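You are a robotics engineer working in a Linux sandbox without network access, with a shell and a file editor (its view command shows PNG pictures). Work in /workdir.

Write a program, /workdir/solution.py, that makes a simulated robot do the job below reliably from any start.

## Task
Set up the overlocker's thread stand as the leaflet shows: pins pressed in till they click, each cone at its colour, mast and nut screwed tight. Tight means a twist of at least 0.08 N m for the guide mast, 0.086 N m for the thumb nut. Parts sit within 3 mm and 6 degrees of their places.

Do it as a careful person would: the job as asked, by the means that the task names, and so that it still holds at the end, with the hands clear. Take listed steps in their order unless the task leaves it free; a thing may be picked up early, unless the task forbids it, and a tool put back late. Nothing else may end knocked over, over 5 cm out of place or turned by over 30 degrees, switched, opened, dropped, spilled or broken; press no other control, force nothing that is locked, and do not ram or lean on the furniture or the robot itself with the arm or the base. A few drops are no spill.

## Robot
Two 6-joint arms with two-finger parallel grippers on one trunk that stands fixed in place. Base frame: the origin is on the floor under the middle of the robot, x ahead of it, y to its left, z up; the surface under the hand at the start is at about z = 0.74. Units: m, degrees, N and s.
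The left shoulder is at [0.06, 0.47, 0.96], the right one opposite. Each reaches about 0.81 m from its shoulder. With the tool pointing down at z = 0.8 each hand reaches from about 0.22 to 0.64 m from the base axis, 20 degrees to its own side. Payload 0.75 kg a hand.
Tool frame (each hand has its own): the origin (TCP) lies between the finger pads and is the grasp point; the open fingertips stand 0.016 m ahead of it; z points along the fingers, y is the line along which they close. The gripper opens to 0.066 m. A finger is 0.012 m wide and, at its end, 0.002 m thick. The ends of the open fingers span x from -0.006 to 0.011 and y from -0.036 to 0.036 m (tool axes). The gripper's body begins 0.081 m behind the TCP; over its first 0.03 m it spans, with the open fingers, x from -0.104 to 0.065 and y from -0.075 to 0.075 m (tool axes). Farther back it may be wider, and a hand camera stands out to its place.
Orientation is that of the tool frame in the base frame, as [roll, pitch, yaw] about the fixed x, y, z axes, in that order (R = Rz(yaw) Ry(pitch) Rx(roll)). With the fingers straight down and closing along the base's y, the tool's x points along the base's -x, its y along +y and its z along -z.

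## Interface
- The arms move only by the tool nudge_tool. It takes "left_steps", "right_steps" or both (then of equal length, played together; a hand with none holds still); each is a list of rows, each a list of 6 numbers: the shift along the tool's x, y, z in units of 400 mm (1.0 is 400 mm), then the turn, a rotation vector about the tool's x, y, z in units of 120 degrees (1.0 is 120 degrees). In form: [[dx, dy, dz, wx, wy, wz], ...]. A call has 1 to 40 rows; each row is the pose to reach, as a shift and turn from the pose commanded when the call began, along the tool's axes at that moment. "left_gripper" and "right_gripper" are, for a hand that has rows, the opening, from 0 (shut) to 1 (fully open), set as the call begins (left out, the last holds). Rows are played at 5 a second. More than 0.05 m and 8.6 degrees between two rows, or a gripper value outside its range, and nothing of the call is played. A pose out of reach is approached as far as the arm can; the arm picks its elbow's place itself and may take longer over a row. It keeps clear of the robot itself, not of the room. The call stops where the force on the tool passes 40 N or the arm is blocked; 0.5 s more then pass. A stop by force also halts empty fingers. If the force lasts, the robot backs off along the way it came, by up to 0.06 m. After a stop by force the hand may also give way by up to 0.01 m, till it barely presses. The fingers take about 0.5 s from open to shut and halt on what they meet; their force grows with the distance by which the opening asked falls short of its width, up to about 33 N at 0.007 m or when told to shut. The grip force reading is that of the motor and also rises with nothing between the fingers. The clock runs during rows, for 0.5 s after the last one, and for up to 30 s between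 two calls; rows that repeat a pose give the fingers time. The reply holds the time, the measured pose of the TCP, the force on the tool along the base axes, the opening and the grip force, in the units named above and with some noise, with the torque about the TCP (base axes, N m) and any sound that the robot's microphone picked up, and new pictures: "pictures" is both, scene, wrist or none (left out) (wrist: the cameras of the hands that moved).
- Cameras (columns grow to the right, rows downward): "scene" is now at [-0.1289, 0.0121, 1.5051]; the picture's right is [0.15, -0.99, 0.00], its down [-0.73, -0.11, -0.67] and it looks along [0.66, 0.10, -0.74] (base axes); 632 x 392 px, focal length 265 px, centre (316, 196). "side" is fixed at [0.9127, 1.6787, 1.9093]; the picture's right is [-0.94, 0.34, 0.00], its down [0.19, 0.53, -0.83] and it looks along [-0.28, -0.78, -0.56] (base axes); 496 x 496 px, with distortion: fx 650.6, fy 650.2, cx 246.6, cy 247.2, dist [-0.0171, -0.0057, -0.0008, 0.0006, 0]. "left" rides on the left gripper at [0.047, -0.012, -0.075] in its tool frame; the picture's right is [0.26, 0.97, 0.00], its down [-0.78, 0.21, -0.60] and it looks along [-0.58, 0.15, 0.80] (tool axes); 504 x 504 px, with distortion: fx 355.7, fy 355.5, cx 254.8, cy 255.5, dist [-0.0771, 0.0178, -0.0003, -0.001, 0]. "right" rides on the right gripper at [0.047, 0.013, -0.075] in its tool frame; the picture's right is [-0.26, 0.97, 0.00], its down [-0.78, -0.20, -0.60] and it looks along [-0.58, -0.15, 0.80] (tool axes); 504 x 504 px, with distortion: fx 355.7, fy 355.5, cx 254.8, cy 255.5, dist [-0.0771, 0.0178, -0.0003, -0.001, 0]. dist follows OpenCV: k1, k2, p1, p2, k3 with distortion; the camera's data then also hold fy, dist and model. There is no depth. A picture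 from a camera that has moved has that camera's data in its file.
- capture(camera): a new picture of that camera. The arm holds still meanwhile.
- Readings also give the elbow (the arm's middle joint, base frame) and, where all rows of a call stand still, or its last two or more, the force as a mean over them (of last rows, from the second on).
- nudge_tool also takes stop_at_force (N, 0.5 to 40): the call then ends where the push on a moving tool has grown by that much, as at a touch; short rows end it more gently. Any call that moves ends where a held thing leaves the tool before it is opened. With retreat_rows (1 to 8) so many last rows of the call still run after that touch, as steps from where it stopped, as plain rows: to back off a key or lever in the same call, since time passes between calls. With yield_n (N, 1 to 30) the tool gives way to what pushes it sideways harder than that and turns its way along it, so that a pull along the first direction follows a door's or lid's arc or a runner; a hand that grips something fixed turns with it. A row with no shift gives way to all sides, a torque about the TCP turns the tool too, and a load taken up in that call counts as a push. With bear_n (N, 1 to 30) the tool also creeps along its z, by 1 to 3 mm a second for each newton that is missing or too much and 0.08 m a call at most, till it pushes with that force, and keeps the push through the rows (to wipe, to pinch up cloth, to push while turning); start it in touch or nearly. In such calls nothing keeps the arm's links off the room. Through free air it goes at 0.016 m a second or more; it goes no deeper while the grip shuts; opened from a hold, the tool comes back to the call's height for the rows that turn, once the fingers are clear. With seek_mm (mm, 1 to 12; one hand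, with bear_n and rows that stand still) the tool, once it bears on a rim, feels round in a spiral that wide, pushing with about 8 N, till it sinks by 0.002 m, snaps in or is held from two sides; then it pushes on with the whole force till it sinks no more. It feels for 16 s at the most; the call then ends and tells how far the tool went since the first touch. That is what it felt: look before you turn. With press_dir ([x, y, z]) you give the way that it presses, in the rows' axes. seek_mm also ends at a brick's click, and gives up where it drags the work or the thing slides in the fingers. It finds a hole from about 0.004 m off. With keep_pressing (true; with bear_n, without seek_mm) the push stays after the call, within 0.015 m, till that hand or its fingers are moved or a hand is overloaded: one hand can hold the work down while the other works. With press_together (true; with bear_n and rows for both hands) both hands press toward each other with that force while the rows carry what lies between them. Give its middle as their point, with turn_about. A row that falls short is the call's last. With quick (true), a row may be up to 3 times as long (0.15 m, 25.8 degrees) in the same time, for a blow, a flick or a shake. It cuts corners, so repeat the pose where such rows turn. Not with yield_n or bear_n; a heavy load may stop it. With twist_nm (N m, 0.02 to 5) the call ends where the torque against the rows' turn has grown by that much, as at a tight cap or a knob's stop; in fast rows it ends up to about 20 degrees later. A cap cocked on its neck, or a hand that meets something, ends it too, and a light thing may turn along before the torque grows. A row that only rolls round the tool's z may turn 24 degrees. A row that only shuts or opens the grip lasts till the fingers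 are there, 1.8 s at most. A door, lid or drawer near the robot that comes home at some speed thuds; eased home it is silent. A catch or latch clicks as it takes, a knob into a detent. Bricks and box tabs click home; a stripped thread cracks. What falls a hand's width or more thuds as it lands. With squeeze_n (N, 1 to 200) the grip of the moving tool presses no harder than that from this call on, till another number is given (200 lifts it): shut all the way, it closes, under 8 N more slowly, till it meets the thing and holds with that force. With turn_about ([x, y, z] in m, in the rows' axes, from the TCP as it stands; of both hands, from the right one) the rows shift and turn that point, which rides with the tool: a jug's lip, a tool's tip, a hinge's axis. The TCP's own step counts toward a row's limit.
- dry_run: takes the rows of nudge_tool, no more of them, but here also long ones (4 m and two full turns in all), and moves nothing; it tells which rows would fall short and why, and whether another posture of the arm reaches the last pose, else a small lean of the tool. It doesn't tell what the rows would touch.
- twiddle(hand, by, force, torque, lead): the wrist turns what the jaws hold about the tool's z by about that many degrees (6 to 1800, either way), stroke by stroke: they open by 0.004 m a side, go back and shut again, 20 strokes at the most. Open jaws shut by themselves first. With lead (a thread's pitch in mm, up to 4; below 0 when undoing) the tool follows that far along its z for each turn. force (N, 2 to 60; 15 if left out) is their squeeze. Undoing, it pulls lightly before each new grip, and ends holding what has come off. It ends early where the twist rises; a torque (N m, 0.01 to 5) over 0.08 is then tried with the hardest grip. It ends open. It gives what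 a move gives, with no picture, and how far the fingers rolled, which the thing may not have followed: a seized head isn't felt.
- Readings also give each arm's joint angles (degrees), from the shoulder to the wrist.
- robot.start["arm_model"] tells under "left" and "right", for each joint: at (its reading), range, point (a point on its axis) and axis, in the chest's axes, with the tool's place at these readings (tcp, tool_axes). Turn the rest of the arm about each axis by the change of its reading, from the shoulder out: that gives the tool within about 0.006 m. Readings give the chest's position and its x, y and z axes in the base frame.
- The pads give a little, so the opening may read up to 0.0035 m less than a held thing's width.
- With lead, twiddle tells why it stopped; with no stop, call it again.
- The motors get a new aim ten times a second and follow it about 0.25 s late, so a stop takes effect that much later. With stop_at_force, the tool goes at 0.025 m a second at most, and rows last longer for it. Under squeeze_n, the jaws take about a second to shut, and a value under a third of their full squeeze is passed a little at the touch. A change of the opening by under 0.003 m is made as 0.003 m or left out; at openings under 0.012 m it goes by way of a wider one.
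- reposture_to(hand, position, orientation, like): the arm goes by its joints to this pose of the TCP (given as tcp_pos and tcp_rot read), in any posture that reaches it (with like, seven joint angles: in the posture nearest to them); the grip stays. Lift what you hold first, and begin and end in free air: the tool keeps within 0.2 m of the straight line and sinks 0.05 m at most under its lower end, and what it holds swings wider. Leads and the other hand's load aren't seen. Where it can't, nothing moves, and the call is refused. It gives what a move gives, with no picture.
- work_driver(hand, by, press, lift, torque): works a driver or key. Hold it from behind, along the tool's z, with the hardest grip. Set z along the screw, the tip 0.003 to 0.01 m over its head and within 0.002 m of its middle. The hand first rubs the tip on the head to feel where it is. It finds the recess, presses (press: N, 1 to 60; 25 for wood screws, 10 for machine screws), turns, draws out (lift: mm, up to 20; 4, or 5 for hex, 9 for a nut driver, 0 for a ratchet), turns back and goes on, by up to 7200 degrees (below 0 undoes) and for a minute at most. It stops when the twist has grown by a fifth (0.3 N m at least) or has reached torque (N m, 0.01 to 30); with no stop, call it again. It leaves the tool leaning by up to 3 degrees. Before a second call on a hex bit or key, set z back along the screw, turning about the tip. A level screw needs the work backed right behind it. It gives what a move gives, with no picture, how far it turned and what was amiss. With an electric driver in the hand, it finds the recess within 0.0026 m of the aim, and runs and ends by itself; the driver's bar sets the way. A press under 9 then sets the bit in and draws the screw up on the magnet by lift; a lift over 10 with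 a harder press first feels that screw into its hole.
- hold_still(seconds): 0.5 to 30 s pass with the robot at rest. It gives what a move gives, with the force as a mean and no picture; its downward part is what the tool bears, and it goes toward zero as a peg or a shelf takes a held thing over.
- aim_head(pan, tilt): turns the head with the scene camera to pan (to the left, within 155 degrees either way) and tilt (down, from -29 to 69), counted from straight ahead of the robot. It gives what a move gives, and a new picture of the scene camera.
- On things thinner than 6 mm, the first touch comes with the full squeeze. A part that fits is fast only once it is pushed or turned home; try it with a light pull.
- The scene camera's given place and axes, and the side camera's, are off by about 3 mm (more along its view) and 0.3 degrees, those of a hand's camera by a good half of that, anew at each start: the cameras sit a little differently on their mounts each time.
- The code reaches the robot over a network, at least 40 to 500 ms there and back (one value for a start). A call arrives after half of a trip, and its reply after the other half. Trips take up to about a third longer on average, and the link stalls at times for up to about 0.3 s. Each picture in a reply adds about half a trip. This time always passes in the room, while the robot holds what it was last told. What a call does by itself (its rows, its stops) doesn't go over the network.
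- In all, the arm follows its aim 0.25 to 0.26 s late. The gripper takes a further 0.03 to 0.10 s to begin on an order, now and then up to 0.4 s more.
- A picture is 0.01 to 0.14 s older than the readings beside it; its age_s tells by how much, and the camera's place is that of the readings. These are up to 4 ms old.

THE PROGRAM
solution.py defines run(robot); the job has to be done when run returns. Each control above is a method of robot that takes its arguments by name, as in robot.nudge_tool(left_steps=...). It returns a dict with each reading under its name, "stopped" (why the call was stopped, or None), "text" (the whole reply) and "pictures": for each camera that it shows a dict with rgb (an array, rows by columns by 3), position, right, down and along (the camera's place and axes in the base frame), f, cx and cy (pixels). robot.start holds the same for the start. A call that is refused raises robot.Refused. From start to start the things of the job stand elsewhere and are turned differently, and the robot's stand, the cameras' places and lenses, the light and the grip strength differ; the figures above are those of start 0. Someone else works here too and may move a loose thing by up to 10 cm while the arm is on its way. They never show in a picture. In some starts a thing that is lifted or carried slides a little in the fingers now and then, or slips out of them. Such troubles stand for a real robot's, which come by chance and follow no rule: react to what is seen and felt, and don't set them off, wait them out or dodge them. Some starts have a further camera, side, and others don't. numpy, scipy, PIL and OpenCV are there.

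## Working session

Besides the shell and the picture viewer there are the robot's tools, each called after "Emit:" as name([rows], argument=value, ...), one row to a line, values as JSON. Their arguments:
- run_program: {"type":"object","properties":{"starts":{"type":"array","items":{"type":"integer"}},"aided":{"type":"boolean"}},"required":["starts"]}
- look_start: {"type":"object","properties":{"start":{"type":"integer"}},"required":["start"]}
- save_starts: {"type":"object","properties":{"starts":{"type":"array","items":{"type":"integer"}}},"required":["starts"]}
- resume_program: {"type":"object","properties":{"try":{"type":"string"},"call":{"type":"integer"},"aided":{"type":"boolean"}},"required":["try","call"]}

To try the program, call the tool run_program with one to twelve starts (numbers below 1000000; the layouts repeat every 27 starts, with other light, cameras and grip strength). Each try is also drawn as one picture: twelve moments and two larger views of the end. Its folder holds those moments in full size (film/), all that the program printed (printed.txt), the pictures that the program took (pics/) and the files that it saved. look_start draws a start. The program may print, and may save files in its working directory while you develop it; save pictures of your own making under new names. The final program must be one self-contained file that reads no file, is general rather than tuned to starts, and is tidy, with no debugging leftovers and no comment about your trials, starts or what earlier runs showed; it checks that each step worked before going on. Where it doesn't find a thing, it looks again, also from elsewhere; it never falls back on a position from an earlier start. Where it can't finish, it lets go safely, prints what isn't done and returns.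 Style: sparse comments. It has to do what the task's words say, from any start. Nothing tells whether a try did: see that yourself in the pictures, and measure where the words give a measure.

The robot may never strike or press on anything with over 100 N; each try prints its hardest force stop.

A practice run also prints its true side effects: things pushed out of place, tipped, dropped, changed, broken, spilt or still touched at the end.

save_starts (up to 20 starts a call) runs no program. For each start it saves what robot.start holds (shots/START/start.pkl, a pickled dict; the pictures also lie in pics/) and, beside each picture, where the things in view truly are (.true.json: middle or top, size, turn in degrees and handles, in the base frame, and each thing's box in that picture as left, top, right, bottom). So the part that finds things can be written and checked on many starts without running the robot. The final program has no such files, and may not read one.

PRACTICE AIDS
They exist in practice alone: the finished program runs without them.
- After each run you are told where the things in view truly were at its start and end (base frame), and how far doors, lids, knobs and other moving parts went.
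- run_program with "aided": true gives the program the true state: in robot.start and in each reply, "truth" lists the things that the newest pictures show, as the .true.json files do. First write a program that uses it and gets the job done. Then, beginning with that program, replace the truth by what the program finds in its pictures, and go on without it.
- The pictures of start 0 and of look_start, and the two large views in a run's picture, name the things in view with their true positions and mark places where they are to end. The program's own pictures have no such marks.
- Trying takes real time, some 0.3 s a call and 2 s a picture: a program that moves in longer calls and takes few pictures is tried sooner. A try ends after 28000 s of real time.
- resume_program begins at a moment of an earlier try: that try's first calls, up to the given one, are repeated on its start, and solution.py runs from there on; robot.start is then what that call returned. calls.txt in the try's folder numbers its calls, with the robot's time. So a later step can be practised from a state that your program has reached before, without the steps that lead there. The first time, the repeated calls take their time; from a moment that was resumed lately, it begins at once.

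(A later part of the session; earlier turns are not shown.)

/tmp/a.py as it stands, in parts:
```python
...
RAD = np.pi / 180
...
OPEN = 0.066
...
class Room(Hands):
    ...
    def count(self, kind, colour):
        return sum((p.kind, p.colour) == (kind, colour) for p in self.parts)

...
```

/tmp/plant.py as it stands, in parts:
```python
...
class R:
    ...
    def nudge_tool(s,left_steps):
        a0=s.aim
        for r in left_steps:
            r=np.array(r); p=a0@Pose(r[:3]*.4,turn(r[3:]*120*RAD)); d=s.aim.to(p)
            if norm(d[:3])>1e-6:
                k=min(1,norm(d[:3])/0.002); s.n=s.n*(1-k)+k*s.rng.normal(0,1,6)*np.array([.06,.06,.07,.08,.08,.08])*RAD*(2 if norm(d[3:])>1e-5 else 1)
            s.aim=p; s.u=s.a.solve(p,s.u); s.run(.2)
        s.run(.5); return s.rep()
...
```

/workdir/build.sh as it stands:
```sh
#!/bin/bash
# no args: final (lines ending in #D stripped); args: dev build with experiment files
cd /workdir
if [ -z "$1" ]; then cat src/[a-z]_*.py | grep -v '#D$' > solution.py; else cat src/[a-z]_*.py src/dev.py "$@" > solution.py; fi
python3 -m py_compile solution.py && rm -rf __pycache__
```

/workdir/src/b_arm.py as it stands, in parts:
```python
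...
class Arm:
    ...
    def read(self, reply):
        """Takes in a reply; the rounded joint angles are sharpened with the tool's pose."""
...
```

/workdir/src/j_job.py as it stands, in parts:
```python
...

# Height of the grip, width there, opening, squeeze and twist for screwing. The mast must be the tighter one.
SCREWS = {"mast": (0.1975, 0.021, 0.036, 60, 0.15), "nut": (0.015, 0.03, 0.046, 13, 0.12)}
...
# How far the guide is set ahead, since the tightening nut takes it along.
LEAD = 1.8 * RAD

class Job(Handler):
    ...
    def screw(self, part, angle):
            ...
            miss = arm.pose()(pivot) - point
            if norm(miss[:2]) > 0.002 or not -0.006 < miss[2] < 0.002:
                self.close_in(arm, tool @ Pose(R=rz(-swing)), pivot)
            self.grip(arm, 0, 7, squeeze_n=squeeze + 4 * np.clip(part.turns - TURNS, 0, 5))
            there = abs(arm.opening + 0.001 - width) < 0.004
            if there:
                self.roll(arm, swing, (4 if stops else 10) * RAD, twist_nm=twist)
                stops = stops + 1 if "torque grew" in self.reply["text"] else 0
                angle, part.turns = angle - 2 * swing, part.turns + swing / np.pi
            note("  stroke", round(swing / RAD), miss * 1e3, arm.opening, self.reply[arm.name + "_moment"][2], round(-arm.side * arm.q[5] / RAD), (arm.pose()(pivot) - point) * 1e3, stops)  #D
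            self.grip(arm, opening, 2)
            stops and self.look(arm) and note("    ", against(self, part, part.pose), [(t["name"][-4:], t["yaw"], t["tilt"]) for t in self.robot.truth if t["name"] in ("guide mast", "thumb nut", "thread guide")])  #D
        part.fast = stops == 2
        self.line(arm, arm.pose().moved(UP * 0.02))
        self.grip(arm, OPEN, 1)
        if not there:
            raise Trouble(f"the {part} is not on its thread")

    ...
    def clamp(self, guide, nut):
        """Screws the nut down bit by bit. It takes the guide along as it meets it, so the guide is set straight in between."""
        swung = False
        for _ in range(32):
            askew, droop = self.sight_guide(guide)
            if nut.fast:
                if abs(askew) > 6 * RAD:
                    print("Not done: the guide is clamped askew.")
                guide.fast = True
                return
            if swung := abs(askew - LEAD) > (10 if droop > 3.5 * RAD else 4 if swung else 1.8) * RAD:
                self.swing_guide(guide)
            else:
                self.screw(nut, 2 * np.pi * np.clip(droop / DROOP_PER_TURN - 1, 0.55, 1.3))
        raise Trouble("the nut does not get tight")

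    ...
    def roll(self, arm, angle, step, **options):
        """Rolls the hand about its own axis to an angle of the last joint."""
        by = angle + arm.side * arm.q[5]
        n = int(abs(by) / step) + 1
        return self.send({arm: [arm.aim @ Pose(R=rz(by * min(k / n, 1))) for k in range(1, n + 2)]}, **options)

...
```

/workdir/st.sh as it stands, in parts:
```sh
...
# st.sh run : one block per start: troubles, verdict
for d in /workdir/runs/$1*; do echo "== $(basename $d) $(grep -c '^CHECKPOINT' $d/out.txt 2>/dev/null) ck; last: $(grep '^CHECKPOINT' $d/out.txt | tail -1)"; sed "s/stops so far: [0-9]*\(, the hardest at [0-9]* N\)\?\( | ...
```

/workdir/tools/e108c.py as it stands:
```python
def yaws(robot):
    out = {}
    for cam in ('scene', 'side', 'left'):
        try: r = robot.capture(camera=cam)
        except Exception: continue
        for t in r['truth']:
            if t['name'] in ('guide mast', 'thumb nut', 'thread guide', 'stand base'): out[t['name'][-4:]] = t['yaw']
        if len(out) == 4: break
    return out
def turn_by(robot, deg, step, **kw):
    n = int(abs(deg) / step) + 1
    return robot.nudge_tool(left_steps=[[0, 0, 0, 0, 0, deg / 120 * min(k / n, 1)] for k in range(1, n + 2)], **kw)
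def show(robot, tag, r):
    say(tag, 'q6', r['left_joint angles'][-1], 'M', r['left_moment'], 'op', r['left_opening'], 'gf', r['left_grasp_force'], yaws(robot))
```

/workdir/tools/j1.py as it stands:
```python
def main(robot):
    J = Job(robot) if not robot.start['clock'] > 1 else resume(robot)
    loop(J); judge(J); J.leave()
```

```bash
cd /workdir && cat runs/065_start108/out.txt | sed "s/'//g"
```

```text
fast q6 -18.7 M [-0.19, -0.3, 0.03] op 0.0285 gf 12.3 {base: -79.0, uide: -79.0, mast: -125.0,  nut: -76.0}
step 123 q6 -22.0 M [0.07, -0.1, 0.01] op 0.0285 gf 12.3 {base: -79.0, uide: -79.0, mast: -125.0,  nut: -79.0}
step 126 q6 -25.0 M [0.09, -0.1, 0.02] op 0.0285 gf 12.3 {base: -79.0, uide: -79.0, mast: -125.0,  nut: -82.0}
step 129 q6 -27.7 M [0.17, 0.42, 0.07] op 0.0285 gf 12.9 {base: -79.0, uide: -80.0, mast: -125.0,  nut: -85.0}
step 132 q6 -30.7 M [0.16, 0.26, 0.04] op 0.0285 gf 12.4 {base: -79.0, uide: -80.0, mast: -125.0,  nut: -88.0}
step 135 q6 -33.8 M [0.02, -0.1, 0.03] op 0.0285 gf 12.3 {base: -79.0, uide: -80.0, mast: -125.0,  nut: -91.0}
step 138 q6 -37.0 M [-0.1, -0.24, 0.02] op 0.0285 gf 12.5 {base: -79.0, uide: -80.0, mast: -125.0,  nut: -94.0}
step 141 q6 -39.9 M [0.06, -0.1, 0.02] op 0.0285 gf 12.7 {base: -79.0, uide: -80.0, mast: -125.0,  nut: -97.0}
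step 144 q6 -42.6 M [0.08, 0.24, 0.04] op 0.0285 gf 12.5 {base: -79.0, uide: -80.0, mast: -125.0,  nut: -100.0}
step 147 q6 -45.9 M [-0.11, -0.23, 0.03] op 0.0285 gf 12.4 {base: -79.0, uide: -80.0, mast: -125.0,  nut: -103.0}
step 150 q6 -48.8 M [0.03, -0.05, 0.04] op 0.0285 gf 12.5 {base: -79.0, uide: -80.0, mast: -125.0,  nut: -106.0}
step 153 q6 -51.6 M [0.21, 0.4, 0.1] op 0.0285 gf 12.6 {base: -79.0, uide: -80.0, mast: -125.0,  nut: -109.0}
step 156 q6 -54.7 M [-0.22, -0.34, 0.08] op 0.0285 gf 12.5 {base: -79.0, uide: -80.0, mast: -125.0,  nut: -112.0}
step 159 q6 -57.9 M [0.05, -0.1, 0.13] op 0.0285 gf 12.7 {base: -79.0, uide: -80.0, mast: -125.0,  nut: -115.0}
step 162 q6 -60.3 M [0.15, 0.32, 0.15] op 0.0285 gf 12.2 {base: -79.0, uide: -80.0, mast: -125.0,  nut: -117.0}
step 165 q6 -63.5 M [-0.21, -0.29, 0.1] op 0.0285 gf 12.3 {base: -79.0, uide: -80.0, mast: -125.0,  nut: -120.0}
step 168 q6 -66.3 M [0.2, 0.32, 0.21] op 0.0285 gf 12.5 {base: -79.0, uide: -81.0, mast: -126.0,  nut: -122.0}
step 171 q6 -69.2 M [0.02, -0.08, 0.19] op 0.0285 gf 12.8 {base: -79.0, uide: -84.0, mast: -129.0,  nut: -125.0}
step 174 q6 -72.5 M [0.14, 0.01, 0.22] op 0.0285 gf 11.8 {base: -79.0, uide: -86.0, mast: -131.0,  nut: -128.0}
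step 177 q6 -75.2 M [0.12, 0.02, 0.26] op 0.0285 gf 12.8 {base: -79.0, uide: -86.0, mast: -131.0,  nut: -130.0}
step 180 q6 -78.3 M [0.01, 0.0, 0.17] op 0.0286 gf 13.1 {base: -79.0, uide: -86.0, mast: -131.0,  nut: -130.0}
step 183 q6 -81.2 M [0.09, 0.04, 0.22] op 0.0288 gf 14.0 {base: -79.0, uide: -86.0, mast: -131.0,  nut: -130.0}
step 186 q6 -84.7 M [0.03, 0.07, 0.08] op 0.0288 gf 13.6 {base: -79.0, uide: -86.0, mast: -131.0,  nut: -130.0}
step 189 q6 -87.7 M [0.23, 0.18, 0.11] op 0.0285 gf 12.4 {base: -79.0, uide: -86.0, mast: -131.0,  nut: -130.0}
step 192 q6 -90.3 M [0.21, 0.26, 0.13] op 0.0282 gf 11.1 {base: -79.0, uide: -86.0, mast: -131.0,  nut: -131.0}
step 195 q6 -93.4 M [0.11, -0.14, 0.15] op 0.0278 gf 10.7 {base: -79.0, uide: -86.0, mast: -131.0,  nut: -131.0}
step 198 q6 -96.6 M [0.21, 0.0, 0.2] op 0.0278 gf 10.9 {base: -79.0, uide: -86.0, mast: -131.0,  nut: -131.0}
back 3 q6 -94.2 M [-0.13, -0.23, -0.02] op 0.0275 gf 12.6 {base: -79.0, uide: -86.0, mast: -131.0,  nut: -131.0}
back 6 q6 -91.4 M [-0.19, -0.34, -0.08] op 0.027 gf 11.5 {base: -79.0, uide: -86.0, mast: -131.0,  nut: -131.0}
back 9 q6 -88.4 M [-0.19, -0.31, -0.07] op 0.0266 gf 12.0 {base: -79.0, uide: -86.0, mast: -131.0,  nut: -131.0}
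back 12 q6 -85.7 M [0.17, 0.05, -0.13] op 0.0262 gf 11.2 {base: -79.0, uide: -86.0, mast: -131.0,  nut: -130.0}
back 15 q6 -83.0 M [0.03, -0.07, -0.18] op 0.0261 gf 10.5 {base: -79.0, uide: -86.0, mast: -131.0,  nut: -130.0}
back 18 q6 -79.2 M [-0.07, -0.22, -0.02] op 0.0253 gf 10.7 {base: -79.0, uide: -86.0, mast: -131.0,  nut: -130.0}
back 21 q6 -76.6 M [-0.07, -0.27, -0.04] op 0.0243 gf 10.5 {base: -79.0, uide: -86.0, mast: -131.0,  nut: -130.0}
back 24 q6 -73.4 M [-0.05, -0.27, -0.06] op 0.0234 gf 11.0 {base: -79.0, uide: -86.0, mast: -131.0,  nut: -130.0}
back 27 q6 -70.3 M [-0.11, -0.2, -0.05] op 0.0224 gf 11.8 {base: -79.0, uide: -86.0, mast: -131.0,  nut: -130.0}
back 30 q6 -67.9 M [0.17, -0.09, -0.11] op 0.0218 gf 12.1 {base: -79.0, uide: -86.0, mast: -131.0,  nut: -130.0}
back 33 q6 -64.2 M [-0.08, -0.05, -0.07] op 0.0195 gf 11.1 {base: -79.0, uide: -86.0, mast: -131.0,  nut: -130.0}
back 36 q6 -61.7 M [-0.05, -0.22, -0.06] op 0.0174 gf 10.1 {base: -79.0, uide: -86.0, mast: -131.0,  nut: -130.0}
back 39 q6 -58.5 M [0.15, -0.15, -0.11] op 0.0157 gf 13.0 {base: -79.0, uide: -86.0, mast: -131.0,  nut: -130.0}
back 42 q6 -55.3 M [0.13, 0.11, -0.01] op 0.0141 gf 10.5 {base: -80.0, uide: -86.0, mast: -131.0,  nut: -131.0}
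    HEARD 83 stopped in row 3 (left hand): the held thing left the tool; the commanded pose is now the measured one
back 45 q6 -52.5 M [-0.15, -0.23, 0.02] op 0.0 gf 25.9 {base: -80.0, uide: -86.0, mast: -131.0,  nut: -131.0}
back 48 q6 -49.9 M [0.15, 0.26, -0.02] op 0.0 gf 26.6 {base: -80.0, uide: -86.0, mast: -131.0,  nut: -131.0}
back 51 q6 -46.8 M [0.16, 0.28, 0.0] op 0.0 gf 25.6 {base: -80.0, uide: -86.0, mast: -131.0,  nut: -131.0}
back 54 q6 -44.0 M [-0.12, -0.23, -0.05] op 0.0 gf 25.6 {base: -80.0, uide: -86.0, mast: -131.0,  nut: -131.0}
back 57 q6 -40.7 M [0.17, 0.25, 0.0] op 0.0 gf 25.7 {base: -80.0, uide: -86.0, mast: -131.0,  nut: -131.0}
back 60 q6 -37.8 M [0.0, -0.12, -0.03] op 0.0 gf 25.7 {base: -80.0, uide: -86.0, mast: -131.0,  nut: -131.0}
back 63 q6 -34.6 M [0.15, 0.27, -0.04] op 0.0 gf 26.0 {base: -80.0, uide: -86.0, mast: -131.0,  nut: -131.0}
back 66 q6 -31.4 M [0.03, 0.12, -0.01] op 0.0 gf 25.4 {base: -80.0, uide: -86.0, mast: -131.0,  nut: -131.0}
back 69 q6 -29.2 M [-0.13, -0.23, -0.04] op 0.0 gf 26.1 {base: -80.0, uide: -86.0, mast: -131.0,  nut: -131.0}
back 72 q6 -26.0 M [0.05, 0.18, -0.02] op 0.0 gf 25.9 {base: -80.0, uide: -86.0, mast: -131.0,  nut: -131.0}
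back 75 q6 -22.7 M [0.08, 0.18, 0.01] op 0.0 gf 25.7 {base: -80.0, uide: -86.0, mast: -131.0,  nut: -131.0}
back 78 q6 -19.7 M [-0.02, 0.08, -0.02] op 0.0 gf 25.7 {base: -80.0, uide: -86.0, mast: -131.0,  nut: -131.0}
back 81 q6 -16.7 M [0.15, 0.26, -0.03] op 0.0 gf 25.7 {base: -80.0, uide: -86.0, mast: -131.0,  nut: -131.0}
back 84 q6 -13.5 M [0.08, 0.16, -0.01] op 0.0 gf 25.6 {base: -80.0, uide: -86.0, mast: -131.0,  nut: -131.0}
back 87 q6 -10.9 M [0.03, -0.13, -0.03] op 0.0 gf 26.2 {base: -80.0, uide: -86.0, mast: -131.0,  nut: -131.0}
back 90 q6 -7.7 M [0.13, 0.21, -0.03] op 0.0 gf 26.0 {base: -80.0, uide: -86.0, mast: -131.0,  nut: -131.0}
```

```bash
cd /workdir
cat > tools/e108.py <<'E'
def trial(robot, pace, twist, again):
    r = turn_by(robot, 125, 10)
    r = robot.nudge_tool(left_steps=[[0] * 6] * 2, left_gripper=0.046 / OPEN)
    r = robot.nudge_tool(left_steps=[[0] * 6] * 7, left_gripper=0, squeeze_n=13)
    r = turn_by(robot, 37.9 * pace if pace > 1.9 else 57, pace, twist_nm=twist); show(robot, 'stroke', r)
    for k in range(2):
        r = robot.nudge_tool(left_steps=[[0] * 6] * 2, left_gripper=0.046 / OPEN)
        r = turn_by(robot, -30, 24)
        r = robot.nudge_tool(left_steps=[[0] * 6] * 7, left_gripper=0, squeeze_n=13)
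        r = turn_by(robot, 48, again, twist_nm=twist); show(robot, 'again', r)
    r = robot.nudge_tool(left_steps=[[0] * 6] * 2, left_gripper=0.046 / OPEN)
def main(robot): trial(robot, 3, 0.12, 3)
E
./build.sh tools/e108c.py tools/e108.py && echo built
```

```text
built
```

Emit:
resume_program(try="063_start108", call=930, aided=true)

```text
start 108: the program ran to its end; ended at 2231 s after 16 calls; force stops 0; side effects: none; picture: runs/066_start108/film.png
truly, at the start (base frame, m): stand base middle [0.416, 0.091, 0.756], turned -89.0 degrees; cone holder middle [0.255, 0.361, 0.757], turned 75.0 degrees; overlock cone middle [0.638, -0.231, 0.792], turned 67.0 degrees; cone holder middle [0.59, 0.125, 0.757], turned -62.0 degrees; overlock cone middle [0.37, -0.193, 0.792], turned -140.0 degrees; cone holder middle [0.271, 0.171, 0.757], turned -123.0 degrees; overlock cone middle [0.393, -0.352, 0.792], turned 162.0 degrees; cone holder middle [0.264, -0.054, 0.757], turned 76.0 degrees; overlock cone middle [0.516, -0.202, 0.792], turned 60.0 degrees; thread guide middle [0.368, 0.443, 0.753], turned -85.0 degrees; spool pin middle [0.52, 0.47, 0.791], turned -62.0 degrees; spool pin middle [0.539, 0.435, 0.791], turned -62.0 degrees; spool pin middle [0.557, 0.399, 0.791], turned -62.0 degrees; spool pin middle [0.576, 0.364, 0.791], turned -62.0 degrees; guide mast middle [0.598, 0.322, 0.858], turned -62.0 degrees; thumb nut middle [0.274, -0.198, 0.75], turned 167.0 degrees
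truly, at the end (base frame, m): stand base middle [0.379, 0.13, 0.756], turned -79.0 degrees; cone holder middle [0.384, 0.021, 0.775], turned -112.0 degrees; overlock cone middle [0.343, 0.233, 0.814], turned 147.0 degrees; overlock cone middle [0.355, 0.163, 0.814], turned 17.0 degrees; cone holder middle [0.369, 0.092, 0.775], turned -114.0 degrees; overlock cone middle [0.369, 0.091, 0.814], turned 39.0 degrees; cone holder middle [0.357, 0.162, 0.775], turned -160.0 degrees; overlock cone middle [0.383, 0.021, 0.814], turned 42.0 degrees; thread guide middle [0.394, 0.136, 0.964], turned -86.0 degrees; guide mast middle [0.42, 0.138, 0.87], turned -131.0 degrees; thumb nut middle [0.42, 0.138, 0.98], turned -128.0 degrees; guide rest middle [0.361, 0.386, 0.746], turned -99.0 degrees; pin block middle [0.561, 0.392, 0.754], turned -62.0 degrees; leaflet middle [0.789, 0.17, 0.873], turned -85.0 degrees
```

```bash
cd /workdir && cat runs/066_start108/out.txt | sed "s/'//g"; sed -i 's/trial(robot, 3, 0.12, 3)/trial(robot, 2, 0.11, 2)/' tools/e108.py; ./build.sh tools/e108c.py tools/e108.py
```

```text
    HEARD 4 stopped in row 15 (left hand): the torque grew by the amount asked; the commanded pose is now the measured one
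stroke q6 -64.9 M [-0.26, -0.25, -0.15] op 0.0285 gf 12.3 {base: -79.0, uide: -80.0, mast: -126.0,  nut: -122.0}
    HEARD 9 stopped in row 3 (left hand): the torque grew by the amount asked; the commanded pose is now the measured one
again q6 -36.5 M [-0.24, -0.25, -0.19] op 0.0285 gf 12.7 {base: -79.0, uide: -84.0, mast: -130.0,  nut: -125.0}
    HEARD 14 stopped in row 3 (left hand): the torque grew by the amount asked; the commanded pose is now the measured one
again q6 -10.2 M [-0.18, -0.23, -0.16] op 0.0285 gf 12.9 {base: -79.0, uide: -86.0, mast: -131.0,  nut: -128.0}
```

Emit:
resume_program(try="063_start108", call=930, aided=true)

```text
start 108: the program ran to its end; ended at 2235 s after 16 calls; force stops 0; side effects: none; picture: runs/067_start108/film.png
truly, at the start (base frame, m): stand base middle [0.416, 0.091, 0.756], turned -89.0 degrees; cone holder middle [0.255, 0.361, 0.757], turned 75.0 degrees; overlock cone middle [0.638, -0.231, 0.792], turned 67.0 degrees; cone holder middle [0.59, 0.125, 0.757], turned -62.0 degrees; overlock cone middle [0.37, -0.193, 0.792], turned -140.0 degrees; cone holder middle [0.271, 0.171, 0.757], turned -123.0 degrees; overlock cone middle [0.393, -0.352, 0.792], turned 162.0 degrees; cone holder middle [0.264, -0.054, 0.757], turned 76.0 degrees; overlock cone middle [0.516, -0.202, 0.792], turned 60.0 degrees; thread guide middle [0.368, 0.443, 0.753], turned -85.0 degrees; spool pin middle [0.52, 0.47, 0.791], turned -62.0 degrees; spool pin middle [0.539, 0.435, 0.791], turned -62.0 degrees; spool pin middle [0.557, 0.399, 0.791], turned -62.0 degrees; spool pin middle [0.576, 0.364, 0.791], turned -62.0 degrees; guide mast middle [0.598, 0.322, 0.858], turned -62.0 degrees; thumb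 nut middle [0.274, -0.198, 0.75], turned 167.0 degrees
truly, at the end (base frame, m): stand base middle [0.379, 0.13, 0.756], turned -79.0 degrees; cone holder middle [0.384, 0.021, 0.775], turned -112.0 degrees; overlock cone middle [0.343, 0.233, 0.814], turned 147.0 degrees; overlock cone middle [0.355, 0.163, 0.814], turned 17.0 degrees; cone holder middle [0.369, 0.092, 0.775], turned -114.0 degrees; overlock cone middle [0.369, 0.091, 0.814], turned 39.0 degrees; cone holder middle [0.357, 0.162, 0.775], turned -160.0 degrees; overlock cone middle [0.383, 0.021, 0.814], turned 42.0 degrees; thread guide middle [0.394, 0.136, 0.964], turned -86.0 degrees; guide mast middle [0.42, 0.138, 0.87], turned -131.0 degrees; thumb nut middle [0.42, 0.138, 0.98], turned -128.0 degrees; guide rest middle [0.361, 0.386, 0.746], turned -99.0 degrees; pin block middle [0.561, 0.392, 0.754], turned -62.0 degrees; leaflet middle [0.789, 0.17, 0.873], turned -85.0 degrees
```

```bash
cd /workdir && cat runs/067_start108/out.txt | sed "s/'//g"
```

```text
    HEARD 4 stopped in row 21 (left hand): the torque grew by the amount asked; the commanded pose is now the measured one
stroke q6 -64.1 M [-0.24, -0.3, -0.13] op 0.0285 gf 12.3 {base: -79.0, uide: -80.0, mast: -125.0,  nut: -121.0}
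    HEARD 9 stopped in row 3 (left hand): the torque grew by the amount asked; the commanded pose is now the measured one
again q6 -34.8 M [-0.24, -0.26, -0.13] op 0.0285 gf 12.3 {base: -79.0, uide: -81.0, mast: -127.0,  nut: -123.0}
    HEARD 14 stopped in row 6 (left hand): the torque grew by the amount asked; the commanded pose is now the measured one
again q6 -11.3 M [-0.13, -0.28, -0.11] op 0.0285 gf 12.2 {base: -79.0, uide: -86.0, mast: -131.0,  nut: -128.0}
```

```bash
cd /workdir && sed -n '112,130p' runs/063_start108/calls.txt | tr '\n' ';'
cat > tools/e108.py <<'E'
def main(robot):
    show(robot, 'start', robot.start)
    r = turn_by(robot, 300, 10, twist_nm=0.15); show(robot, 'stroke', r)
    for k in range(4):
        r = robot.nudge_tool(left_steps=[[0] * 6] * 2, left_gripper=0.036 / OPEN)
        r = turn_by(robot, -24 - (r['left_joint angles'][-1] < 0) * 20, 24); show(robot, ' open', r)
        r = robot.nudge_tool(left_steps=[[0] * 6] * 7, left_gripper=0, squeeze_n=60)
        if k < 3: r = turn_by(robot, 48, 4, twist_nm=0.15); show(robot, 'again', r)
    for k in range(12):
        r = robot.nudge_tool(left_steps=[[0, 0, 0, 0, 0, 2 / 120]] * 3); show(robot, 'step %d' % (2 * k + 2), r)
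    for k in range(20):
        r = robot.nudge_tool(left_steps=[[0, 0, 0, 0, 0, -2 / 120]] * 3); show(robot, 'back %d' % (2 * k + 2), r)
    r = robot.nudge_tool(left_steps=[[0] * 6] * 2, left_gripper=0.036 / OPEN)
E
sed -i "s/for cam in ('scene', 'side', 'left')/for cam in ('scene',)/" tools/e108c.py; ./build.sh tools/e108c.py tools/e108.py && echo built
```

```text
112 318.1 s nudge_tool;113 325.0 s nudge_tool;114 326.3 s nudge_tool;115 329.8 s nudge_tool;116 332.1 s nudge_tool;117 339.0 s nudge_tool;118 340.3 s nudge_tool;119 343.8 s nudge_tool;120 346.1 s nudge_tool;121 352.1 s nudge_tool;122 353.4 s nudge_tool;123 355.5 s nudge_tool;124 357.8 s nudge_tool;125 359.1 s nudge_tool;126 360.4 s nudge_tool;127 362.1 s nudge_tool;128 363.2 s nudge_tool;129 372.0 s nudge_tool;130 372.9 s nudge_tool;built
```

Emit:
resume_program(try="063_start108", call=120, aided=true)

```text
start 108: the program ran to its end; ended at 430 s after 90 calls; force stops 0; side effects: none; picture: runs/068_start108/film.png
truly, at the start (base frame, m): stand base middle [0.416, 0.091, 0.756], turned -89.0 degrees; cone holder middle [0.255, 0.361, 0.757], turned 75.0 degrees; overlock cone middle [0.638, -0.231, 0.792], turned 67.0 degrees; cone holder middle [0.59, 0.125, 0.757], turned -62.0 degrees; overlock cone middle [0.37, -0.193, 0.792], turned -140.0 degrees; cone holder middle [0.271, 0.171, 0.757], turned -123.0 degrees; overlock cone middle [0.393, -0.352, 0.792], turned 162.0 degrees; cone holder middle [0.264, -0.054, 0.757], turned 76.0 degrees; overlock cone middle [0.516, -0.202, 0.792], turned 60.0 degrees; thread guide middle [0.368, 0.443, 0.753], turned -85.0 degrees; spool pin middle [0.52, 0.47, 0.791], turned -62.0 degrees; spool pin middle [0.539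, 0.435, 0.791], turned -62.0 degrees; spool pin middle [0.557, 0.399, 0.791], turned -62.0 degrees; spool pin middle [0.576, 0.364, 0.791], turned -62.0 degrees; guide mast middle [0.598, 0.322, 0.858], turned -62.0 degrees; thumb nut middle [0.274, -0.198, 0.75], turned 167.0 degrees
truly, at the end (base frame, m): stand base middle [0.378, 0.13, 0.756], turned -79.0 degrees; cone holder middle [0.255, 0.361, 0.757], turned 75.0 degrees; overlock cone middle [0.638, -0.231, 0.792], turned 67.0 degrees; cone holder middle [0.59, 0.125, 0.757], turned -62.0 degrees; overlock cone middle [0.37, -0.193, 0.792], turned -140.0 degrees; cone holder middle [0.271, 0.171, 0.757], turned -123.0 degrees; overlock cone middle [0.393, -0.352, 0.792], turned 162.0 degrees; cone holder middle [0.264, -0.054, 0.757], turned 76.0 degrees; overlock cone middle [0.516, -0.202, 0.792], turned 60.0 degrees; thread guide middle [0.368, 0.443, 0.753], turned -85.0 degrees; spool pin middle [0.52, 0.47, 0.791], turned -62.0 degrees; spool pin middle [0.539, 0.435, 0.791], turned -62.0 degrees; spool pin middle [0.557, 0.4, 0.791], turned -62.0 degrees; spool pin middle [0.576, 0.364, 0.791], turned -62.0 degrees; guide mast middle [0.419, 0.138, 0.87], turned -94.0 degrees; thumb nut middle [0.274, -0.198, 0.75], turned 167.0 degrees
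```

```bash
cd /workdir && cat runs/068_start108/out.txt | sed "s/'//g; s/uide.*mast/mast/; s/,  nut.*//; s/; the commanded.*//"
```

```text
start q6 149.7 M [0.18, 0.28, 0.01] op 0.0208 gf 33.2 {base: -79.0, mast: 112.0
    HEARD 2 stopped in row 27 (left hand): the torque grew by the amount asked
stroke q6 -98.0 M [0.23, 0.15, -0.17] op 0.021 gf 32.8 {base: -79.0, mast: -127.0
 open q6 -53.3 M [-0.09, -0.04, -0.01] op 0.0358 gf 0.0 {base: -79.0, mast: -127.0
    HEARD 8 stopped in row 3 (left hand): the torque grew by the amount asked
again q6 -58.4 M [-0.28, -0.35, -0.21] op 0.021 gf 33.1 {base: -79.0, mast: -130.0
 open q6 -13.7 M [-0.1, -0.09, -0.04] op 0.0358 gf 0.0 {base: -79.0, mast: -130.0
    HEARD 14 stopped in row 3 (left hand): the torque grew by the amount asked
again q6 -15.3 M [-0.22, -0.31, -0.2] op 0.021 gf 33.2 {base: -79.0, mast: -129.0
 open q6 29.3 M [0.19, 0.28, -0.04] op 0.0358 gf 0.0 {base: -79.0, mast: -129.0
    HEARD 20 stopped in row 3 (left hand): the torque grew by the amount asked
again q6 25.9 M [-0.37, -0.26, -0.17] op 0.021 gf 33.0 {base: -79.0, mast: -128.0
 open q6 50.4 M [-0.13, -0.02, -0.03] op 0.0358 gf 0.0 {base: -79.0, mast: -128.0
step 2 q6 49.6 M [-0.11, -0.32, 0.18] op 0.021 gf 32.8 {base: -79.0, mast: -129.0
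step 4 q6 47.7 M [-0.19, -0.24, 0.27] op 0.021 gf 33.0 {base: -79.0, mast: -131.0
step 6 q6 45.9 M [0.12, 0.29, 0.29] op 0.021 gf 33.0 {base: -79.0, mast: -131.0
step 8 q6 43.7 M [-0.09, -0.09, 0.22] op 0.0206 gf 33.3 {base: -79.0, mast: -131.0
step 10 q6 41.4 M [-0.2, -0.22, 0.19] op 0.021 gf 33.3 {base: -79.0, mast: -131.0
step 12 q6 39.7 M [-0.23, -0.29, 0.19] op 0.021 gf 33.3 {base: -79.0, mast: -131.0
step 14 q6 37.6 M [-0.17, -0.22, 0.26] op 0.0208 gf 32.5 {base: -79.0, mast: -131.0
step 16 q6 35.6 M [-0.17, -0.28, 0.3] op 0.0208 gf 33.1 {base: -79.0, mast: -131.0
step 18 q6 34.0 M [-0.14, -0.28, 0.36] op 0.0208 gf 32.5 {base: -79.0, mast: -131.0
step 20 q6 32.1 M [-0.1, -0.26, 0.39] op 0.0208 gf 33.0 {base: -79.0, mast: -131.0
step 22 q6 29.8 M [-0.11, -0.14, 0.35] op 0.021 gf 33.5 {base: -79.0, mast: -131.0
step 24 q6 28.1 M [-0.09, -0.15, 0.3] op 0.021 gf 33.5 {base: -79.0, mast: -131.0
back 2 q6 28.2 M [-0.24, 0.11, -0.13] op 0.021 gf 33.1 {base: -79.0, mast: -131.0
back 4 q6 29.7 M [-0.23, -0.26, -0.19] op 0.021 gf 33.4 {base: -79.0, mast: -129.0
back 6 q6 31.7 M [0.22, 0.33, -0.2] op 0.021 gf 32.7 {base: -79.0, mast: -127.0
back 8 q6 33.5 M [-0.33, -0.25, -0.2] op 0.021 gf 33.3 {base: -79.0, mast: -126.0
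back 10 q6 36.1 M [-0.27, -0.25, -0.09] op 0.021 gf 33.0 {base: -79.0, mast: -123.0
back 12 q6 37.9 M [-0.29, -0.26, -0.17] op 0.021 gf 33.1 {base: -79.0, mast: -121.0
back 14 q6 39.7 M [-0.37, -0.32, -0.16] op 0.021 gf 33.0 {base: -79.0, mast: -120.0
back 16 q6 42.0 M [0.39, 0.22, -0.15] op 0.021 gf 33.1 {base: -79.0, mast: -118.0
back 18 q6 44.1 M [-0.23, -0.25, -0.14] op 0.021 gf 32.0 {base: -79.0, mast: -115.0
back 20 q6 46.3 M [-0.14, 0.27, -0.1] op 0.021 gf 32.1 {base: -79.0, mast: -113.0
back 22 q6 48.2 M [-0.22, -0.23, -0.13] op 0.021 gf 33.0 {base: -79.0, mast: -111.0
back 24 q6 50.3 M [-0.3, -0.26, -0.09] op 0.021 gf 33.2 {base: -79.0, mast: -109.0
back 26 q6 52.2 M [-0.23, -0.18, -0.08] op 0.021 gf 33.0 {base: -79.0, mast: -107.0
back 28 q6 54.6 M [-0.14, 0.23, -0.03] op 0.021 gf 32.6 {base: -79.0, mast: -105.0
back 30 q6 56.2 M [0.39, 0.16, 0.0] op 0.021 gf 32.7 {base: -79.0, mast: -104.0
back 32 q6 58.2 M [-0.19, -0.24, -0.04] op 0.021 gf 32.7 {base: -79.0, mast: -102.0
back 34 q6 60.5 M [-0.07, 0.25, -0.04] op 0.021 gf 33.1 {base: -79.0, mast: -99.0
back 36 q6 62.2 M [-0.28, -0.31, -0.05] op 0.021 gf 33.5 {base: -79.0, mast: -98.0
back 38 q6 64.5 M [-0.31, -0.31, -0.06] op 0.021 gf 33.5 {base: -79.0, mast: -95.0
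back 40 q6 66.1 M [-0.36, -0.37, -0.08] op 0.021 gf 33.2 {base: -79.0, mast: -94.0
```

```bash
cd /workdir
cat tools/sub.py; python3 - <<'E'
p='src/j_job.py'; s=open(p).read()
def sub(a,b):
    global s
    assert s.count(a)==1,a
    s=s.replace(a,b)
sub('''                angle, part.turns = angle - 2 * swing, part.turns + swing / np.pi
''','''                angle, part.turns = angle - 2 * swing, part.turns + swing / np.pi
            if stops == 2:
                # At a stop the hand springs back and takes the part along; a short plain turn makes up for it.
                self.roll(arm, 12 * RAD - arm.side * arm.q[5], 2 * RAD)
''')
sub('LEAD = 1.8 * RAD','LEAD = 1.0 * RAD')
sub('4 if swung else 1.8) * RAD','4 if swung else 1.5) * RAD')
sub(' squeeze and twist for screwing. The mast must be the tighter one.',' squeeze and twist for screwing.')
open(p,'w').write(s)
E
grep -n "def lose_aim" -A12 src/b_arm.py; grep -n "def steps" -A12 src/b_arm.py
cat > tools/e108.py <<'E'
def main(robot):
    nut = robot.start['clock'] > 1000
    twist, opening, squeeze = (0.12, 0.046, 13) if nut else (0.15, 0.036, 60)
    r = turn_by(robot, 198 if nut else 300, 10, twist_nm=twist); show(robot, 'stroke', r)
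    for k in range(2):
        r = robot.nudge_tool(left_steps=[[0] * 6] * 2, left_gripper=opening / OPEN)
        r = turn_by(robot, -44, 24)
        r = robot.nudge_tool(left_steps=[[0] * 6] * 7, left_gripper=0, squeeze_n=squeeze)
        r = turn_by(robot, 48, 4, twist_nm=twist); show(robot, 'again', r)
        r = turn_by(robot, 12, 2); show(robot, 'plain', r)
    r = robot.nudge_tool(left_steps=[[0] * 6] * 2, left_gripper=opening / OPEN); show(robot, 'open', r)
E
./build.sh tools/e108c.py tools/e108.py && echo built
```

```text
def sub(f, a, b, n=1):
    f = '/workdir/' + f; s = open(f).read()
    assert s.count(a) >= 1, (f, a[:70])
    open(f, 'w').write(s.replace(a, b, n))
def cut(f, a, b, new):
    f = '/workdir/' + f; s = open(f).read(); i = s.index(a); j = s.index(b, i) if b else len(s)
    open(f, 'w').write(s[:i] + new + s[j:])
198:    def lose_aim(self):
199-        """After a stop the robot takes the measured pose for the commanded one."""
200-        self.aim, self.unsure = self.chain(self.q)[0], True
201-        self.bias[0] = 0
202-
203-    def rows(self, commands):
204-        """Rows for nudge_tool, with steps put in where two commands lie too far apart."""
205-        poses, last = [], self.aim
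206-        for q in commands:
207-            pose = self.chain(q)[0]
208-            d = last.to(pose)
209-            n = int(max(norm(d[:3]) / 0.049, norm(d[3:]) / (8.4 * RAD))) + 1
210-            poses += [last.toward(pose, k / n) for k in range(1, n + 1)]
214:    def steps(self, poses):
215-        rows = [self.aim.inv() @ pose for pose in poses]
216-        return [np.r_[r.p / 0.4, turn_of(r.R) / (120 * RAD)].tolist() for r in rows]
217-
218-
219-def camera_pose(picture):
220-    u, _, v = np.linalg.svd(np.array([picture["right"], picture["down"], picture["along"]]).T)
221-    return Pose(picture["position"], u @ v)
222-
223-
built
```

Emit:
resume_program(try="063_start108", call=120, aided=true)

```text
start 108: the program ran to its end; ended at 372 s after 18 calls; force stops 0; side effects: none; picture: runs/069_start108/film.png
truly, at the start (base frame, m): stand base middle [0.416, 0.091, 0.756], turned -89.0 degrees; cone holder middle [0.255, 0.361, 0.757], turned 75.0 degrees; overlock cone middle [0.638, -0.231, 0.792], turned 67.0 degrees; cone holder middle [0.59, 0.125, 0.757], turned -62.0 degrees; overlock cone middle [0.37, -0.193, 0.792], turned -140.0 degrees; cone holder middle [0.271, 0.171, 0.757], turned -123.0 degrees; overlock cone middle [0.393, -0.352, 0.792], turned 162.0 degrees; cone holder middle [0.264, -0.054, 0.757], turned 76.0 degrees; overlock cone middle [0.516, -0.202, 0.792], turned 60.0 degrees; thread guide middle [0.368, 0.443, 0.753], turned -85.0 degrees; spool pin middle [0.52, 0.47, 0.791], turned -62.0 degrees; spool pin middle [0.539, 0.435, 0.791], turned -62.0 degrees; spool pin middle [0.557, 0.399, 0.791], turned -62.0 degrees; spool pin middle [0.576, 0.364, 0.791], turned -62.0 degrees; guide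 mast middle [0.598, 0.322, 0.858], turned -62.0 degrees; thumb nut middle [0.274, -0.198, 0.75], turned 167.0 degrees
truly, at the end (base frame, m): stand base middle [0.378, 0.13, 0.756], turned -79.0 degrees; cone holder middle [0.255, 0.361, 0.757], turned 75.0 degrees; overlock cone middle [0.638, -0.231, 0.792], turned 67.0 degrees; cone holder middle [0.59, 0.125, 0.757], turned -62.0 degrees; overlock cone middle [0.37, -0.193, 0.792], turned -140.0 degrees; cone holder middle [0.271, 0.171, 0.757], turned -123.0 degrees; overlock cone middle [0.393, -0.352, 0.792], turned 162.0 degrees; cone holder middle [0.264, -0.054, 0.757], turned 76.0 degrees; overlock cone middle [0.516, -0.202, 0.792], turned 60.0 degrees; thread guide middle [0.368, 0.443, 0.753], turned -85.0 degrees; spool pin middle [0.52, 0.47, 0.791], turned -62.0 degrees; spool pin middle [0.539, 0.435, 0.791], turned -62.0 degrees; spool pin middle [0.557, 0.4, 0.791], turned -62.0 degrees; spool pin middle [0.576, 0.364, 0.791], turned -62.0 degrees; guide mast middle [0.419, 0.138, 0.87], turned -131.0 degrees; thumb nut middle [0.274, -0.198, 0.75], turned 167.0 degrees
```

Emit:
resume_program(try="063_start108", call=930, aided=true)

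```text
start 108: the program ran to its end; ended at 2228 s after 18 calls; force stops 0; side effects: none; picture: runs/070_start108/film.png
truly, at the start (base frame, m): stand base middle [0.416, 0.091, 0.756], turned -89.0 degrees; cone holder middle [0.255, 0.361, 0.757], turned 75.0 degrees; overlock cone middle [0.638, -0.231, 0.792], turned 67.0 degrees; cone holder middle [0.59, 0.125, 0.757], turned -62.0 degrees; overlock cone middle [0.37, -0.193, 0.792], turned -140.0 degrees; cone holder middle [0.271, 0.171, 0.757], turned -123.0 degrees; overlock cone middle [0.393, -0.352, 0.792], turned 162.0 degrees; cone holder middle [0.264, -0.054, 0.757], turned 76.0 degrees; overlock cone middle [0.516, -0.202, 0.792], turned 60.0 degrees; thread guide middle [0.368, 0.443, 0.753], turned -85.0 degrees; spool pin middle [0.52, 0.47, 0.791], turned -62.0 degrees; spool pin middle [0.539, 0.435, 0.791], turned -62.0 degrees; spool pin middle [0.557, 0.399, 0.791], turned -62.0 degrees; spool pin middle [0.576, 0.364, 0.791], turned -62.0 degrees; guide mast middle [0.598, 0.322, 0.858], turned -62.0 degrees; thumb nut middle [0.274, -0.198, 0.75], turned 167.0 degrees
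truly, at the end (base frame, m): stand base middle [0.379, 0.13, 0.756], turned -79.0 degrees; cone holder middle [0.384, 0.021, 0.775], turned -112.0 degrees; overlock cone middle [0.343, 0.233, 0.814], turned 147.0 degrees; overlock cone middle [0.355, 0.163, 0.814], turned 17.0 degrees; cone holder middle [0.37, 0.092, 0.775], turned -114.0 degrees; overlock cone middle [0.369, 0.091, 0.814], turned 39.0 degrees; cone holder middle [0.357, 0.162, 0.775], turned -160.0 degrees; overlock cone middle [0.383, 0.021, 0.814], turned 42.0 degrees; thread guide middle [0.394, 0.136, 0.964], turned -86.0 degrees; guide mast middle [0.42, 0.138, 0.87], turned -131.0 degrees; thumb nut middle [0.42, 0.138, 0.98], turned -132.0 degrees; guide rest middle [0.361, 0.386, 0.746], turned -99.0 degrees; pin block middle [0.561, 0.392, 0.754], turned -62.0 degrees; leaflet middle [0.789, 0.17, 0.873], turned -85.0 degrees
```

```bash
cd /workdir && cat runs/069_start108/out.txt runs/070_start108/out.txt | sed "s/'//g; s/; the commanded.*//"
```

```text
    HEARD 1 stopped in row 27 (left hand): the torque grew by the amount asked
stroke q6 -97.9 M [0.21, 0.14, -0.17] op 0.021 gf 32.8 {base: -79.0, uide: -85.0, mast: -127.0,  nut: 167.0}
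    HEARD 6 stopped in row 3 (left hand): the torque grew by the amount asked
again q6 -58.5 M [-0.3, -0.37, -0.21] op 0.021 gf 33.1 {base: -79.0, uide: -85.0, mast: -130.0,  nut: 167.0}
plain q6 -68.2 M [-0.22, -0.25, 0.21] op 0.021 gf 32.8 {base: -79.0, uide: -85.0, mast: -131.0,  nut: 167.0}
    HEARD 13 stopped in row 3 (left hand): the torque grew by the amount asked
again q6 -28.2 M [-0.23, -0.35, -0.22] op 0.0208 gf 32.9 {base: -79.0, uide: -85.0, mast: -128.0,  nut: 167.0}
plain q6 -38.0 M [-0.14, -0.3, 0.31] op 0.021 gf 33.0 {base: -79.0, uide: -85.0, mast: -131.0,  nut: 167.0}
open q6 -39.4 M [-0.23, -0.22, 0.02] op 0.0358 gf 0.0 {base: -79.0, uide: -85.0, mast: -131.0,  nut: 167.0}
    HEARD 1 stopped in row 19 (left hand): the torque grew by the amount asked
stroke q6 -76.4 M [0.11, -0.02, -0.13] op 0.0286 gf 13.4 {base: -79.0, uide: -86.0, mast: -131.0,  nut: -132.0}
    HEARD 6 stopped in row 4 (left hand): the torque grew by the amount asked
again q6 -43.8 M [-0.17, -0.31, -0.2] op 0.0285 gf 10.0 {base: -79.0, uide: -86.0, mast: -131.0,  nut: -132.0}
plain q6 -54.2 M [0.06, 0.24, 0.18] op 0.029 gf 11.5 {base: -79.0, uide: -86.0, mast: -131.0,  nut: -132.0}
    HEARD 13 stopped in row 3 (left hand): the torque grew by the amount asked
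again q6 -14.3 M [0.21, 0.13, -0.13] op 0.0286 gf 12.7 {base: -79.0, uide: -86.0, mast: -131.0,  nut: -132.0}
plain q6 -24.2 M [0.17, 0.32, 0.21] op 0.029 gf 14.5 {base: -79.0, uide: -86.0, mast: -131.0,  nut: -132.0}
open q6 -25.2 M [0.19, 0.12, 0.05] op 0.0459 gf 0.1 {base: -79.0, uide: -86.0, mast: -131.0,  nut: -132.0}
```

```bash
cd /workdir && diff -r src bak/src_061; ls runs | tail -4; ./build.sh tools/j1.py && echo built; free -m | head -2
```

```text
diff -r src/j_job.py bak/src_061/j_job.py
3c3
< # Height of the grip, width there, opening, squeeze and twist for screwing.
---
> # Height of the grip, width there, opening, squeeze and twist for screwing. The mast must be the tighter one.
10c10
< LEAD = 1.0 * RAD
---
> LEAD = 1.8 * RAD
143,145d142
<             if stops == 2:
<                 # At a stop the hand springs back and takes the part along; a short plain turn makes up for it.
<                 self.roll(arm, 12 * RAD - arm.side * arm.q[5], 2 * RAD)
184c181
<             if swung := abs(askew - LEAD) > (10 if droop > 3.5 * RAD else 4 if swung else 1.5) * RAD:
---
>             if swung := abs(askew - LEAD) > (10 if droop > 3.5 * RAD else 4 if swung else 1.8) * RAD:
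067_start108
068_start108
069_start108
070_start108
built
               total        used        free      shared  buff/cache   available
Mem:            3984         339        3670          13         197        3644
```

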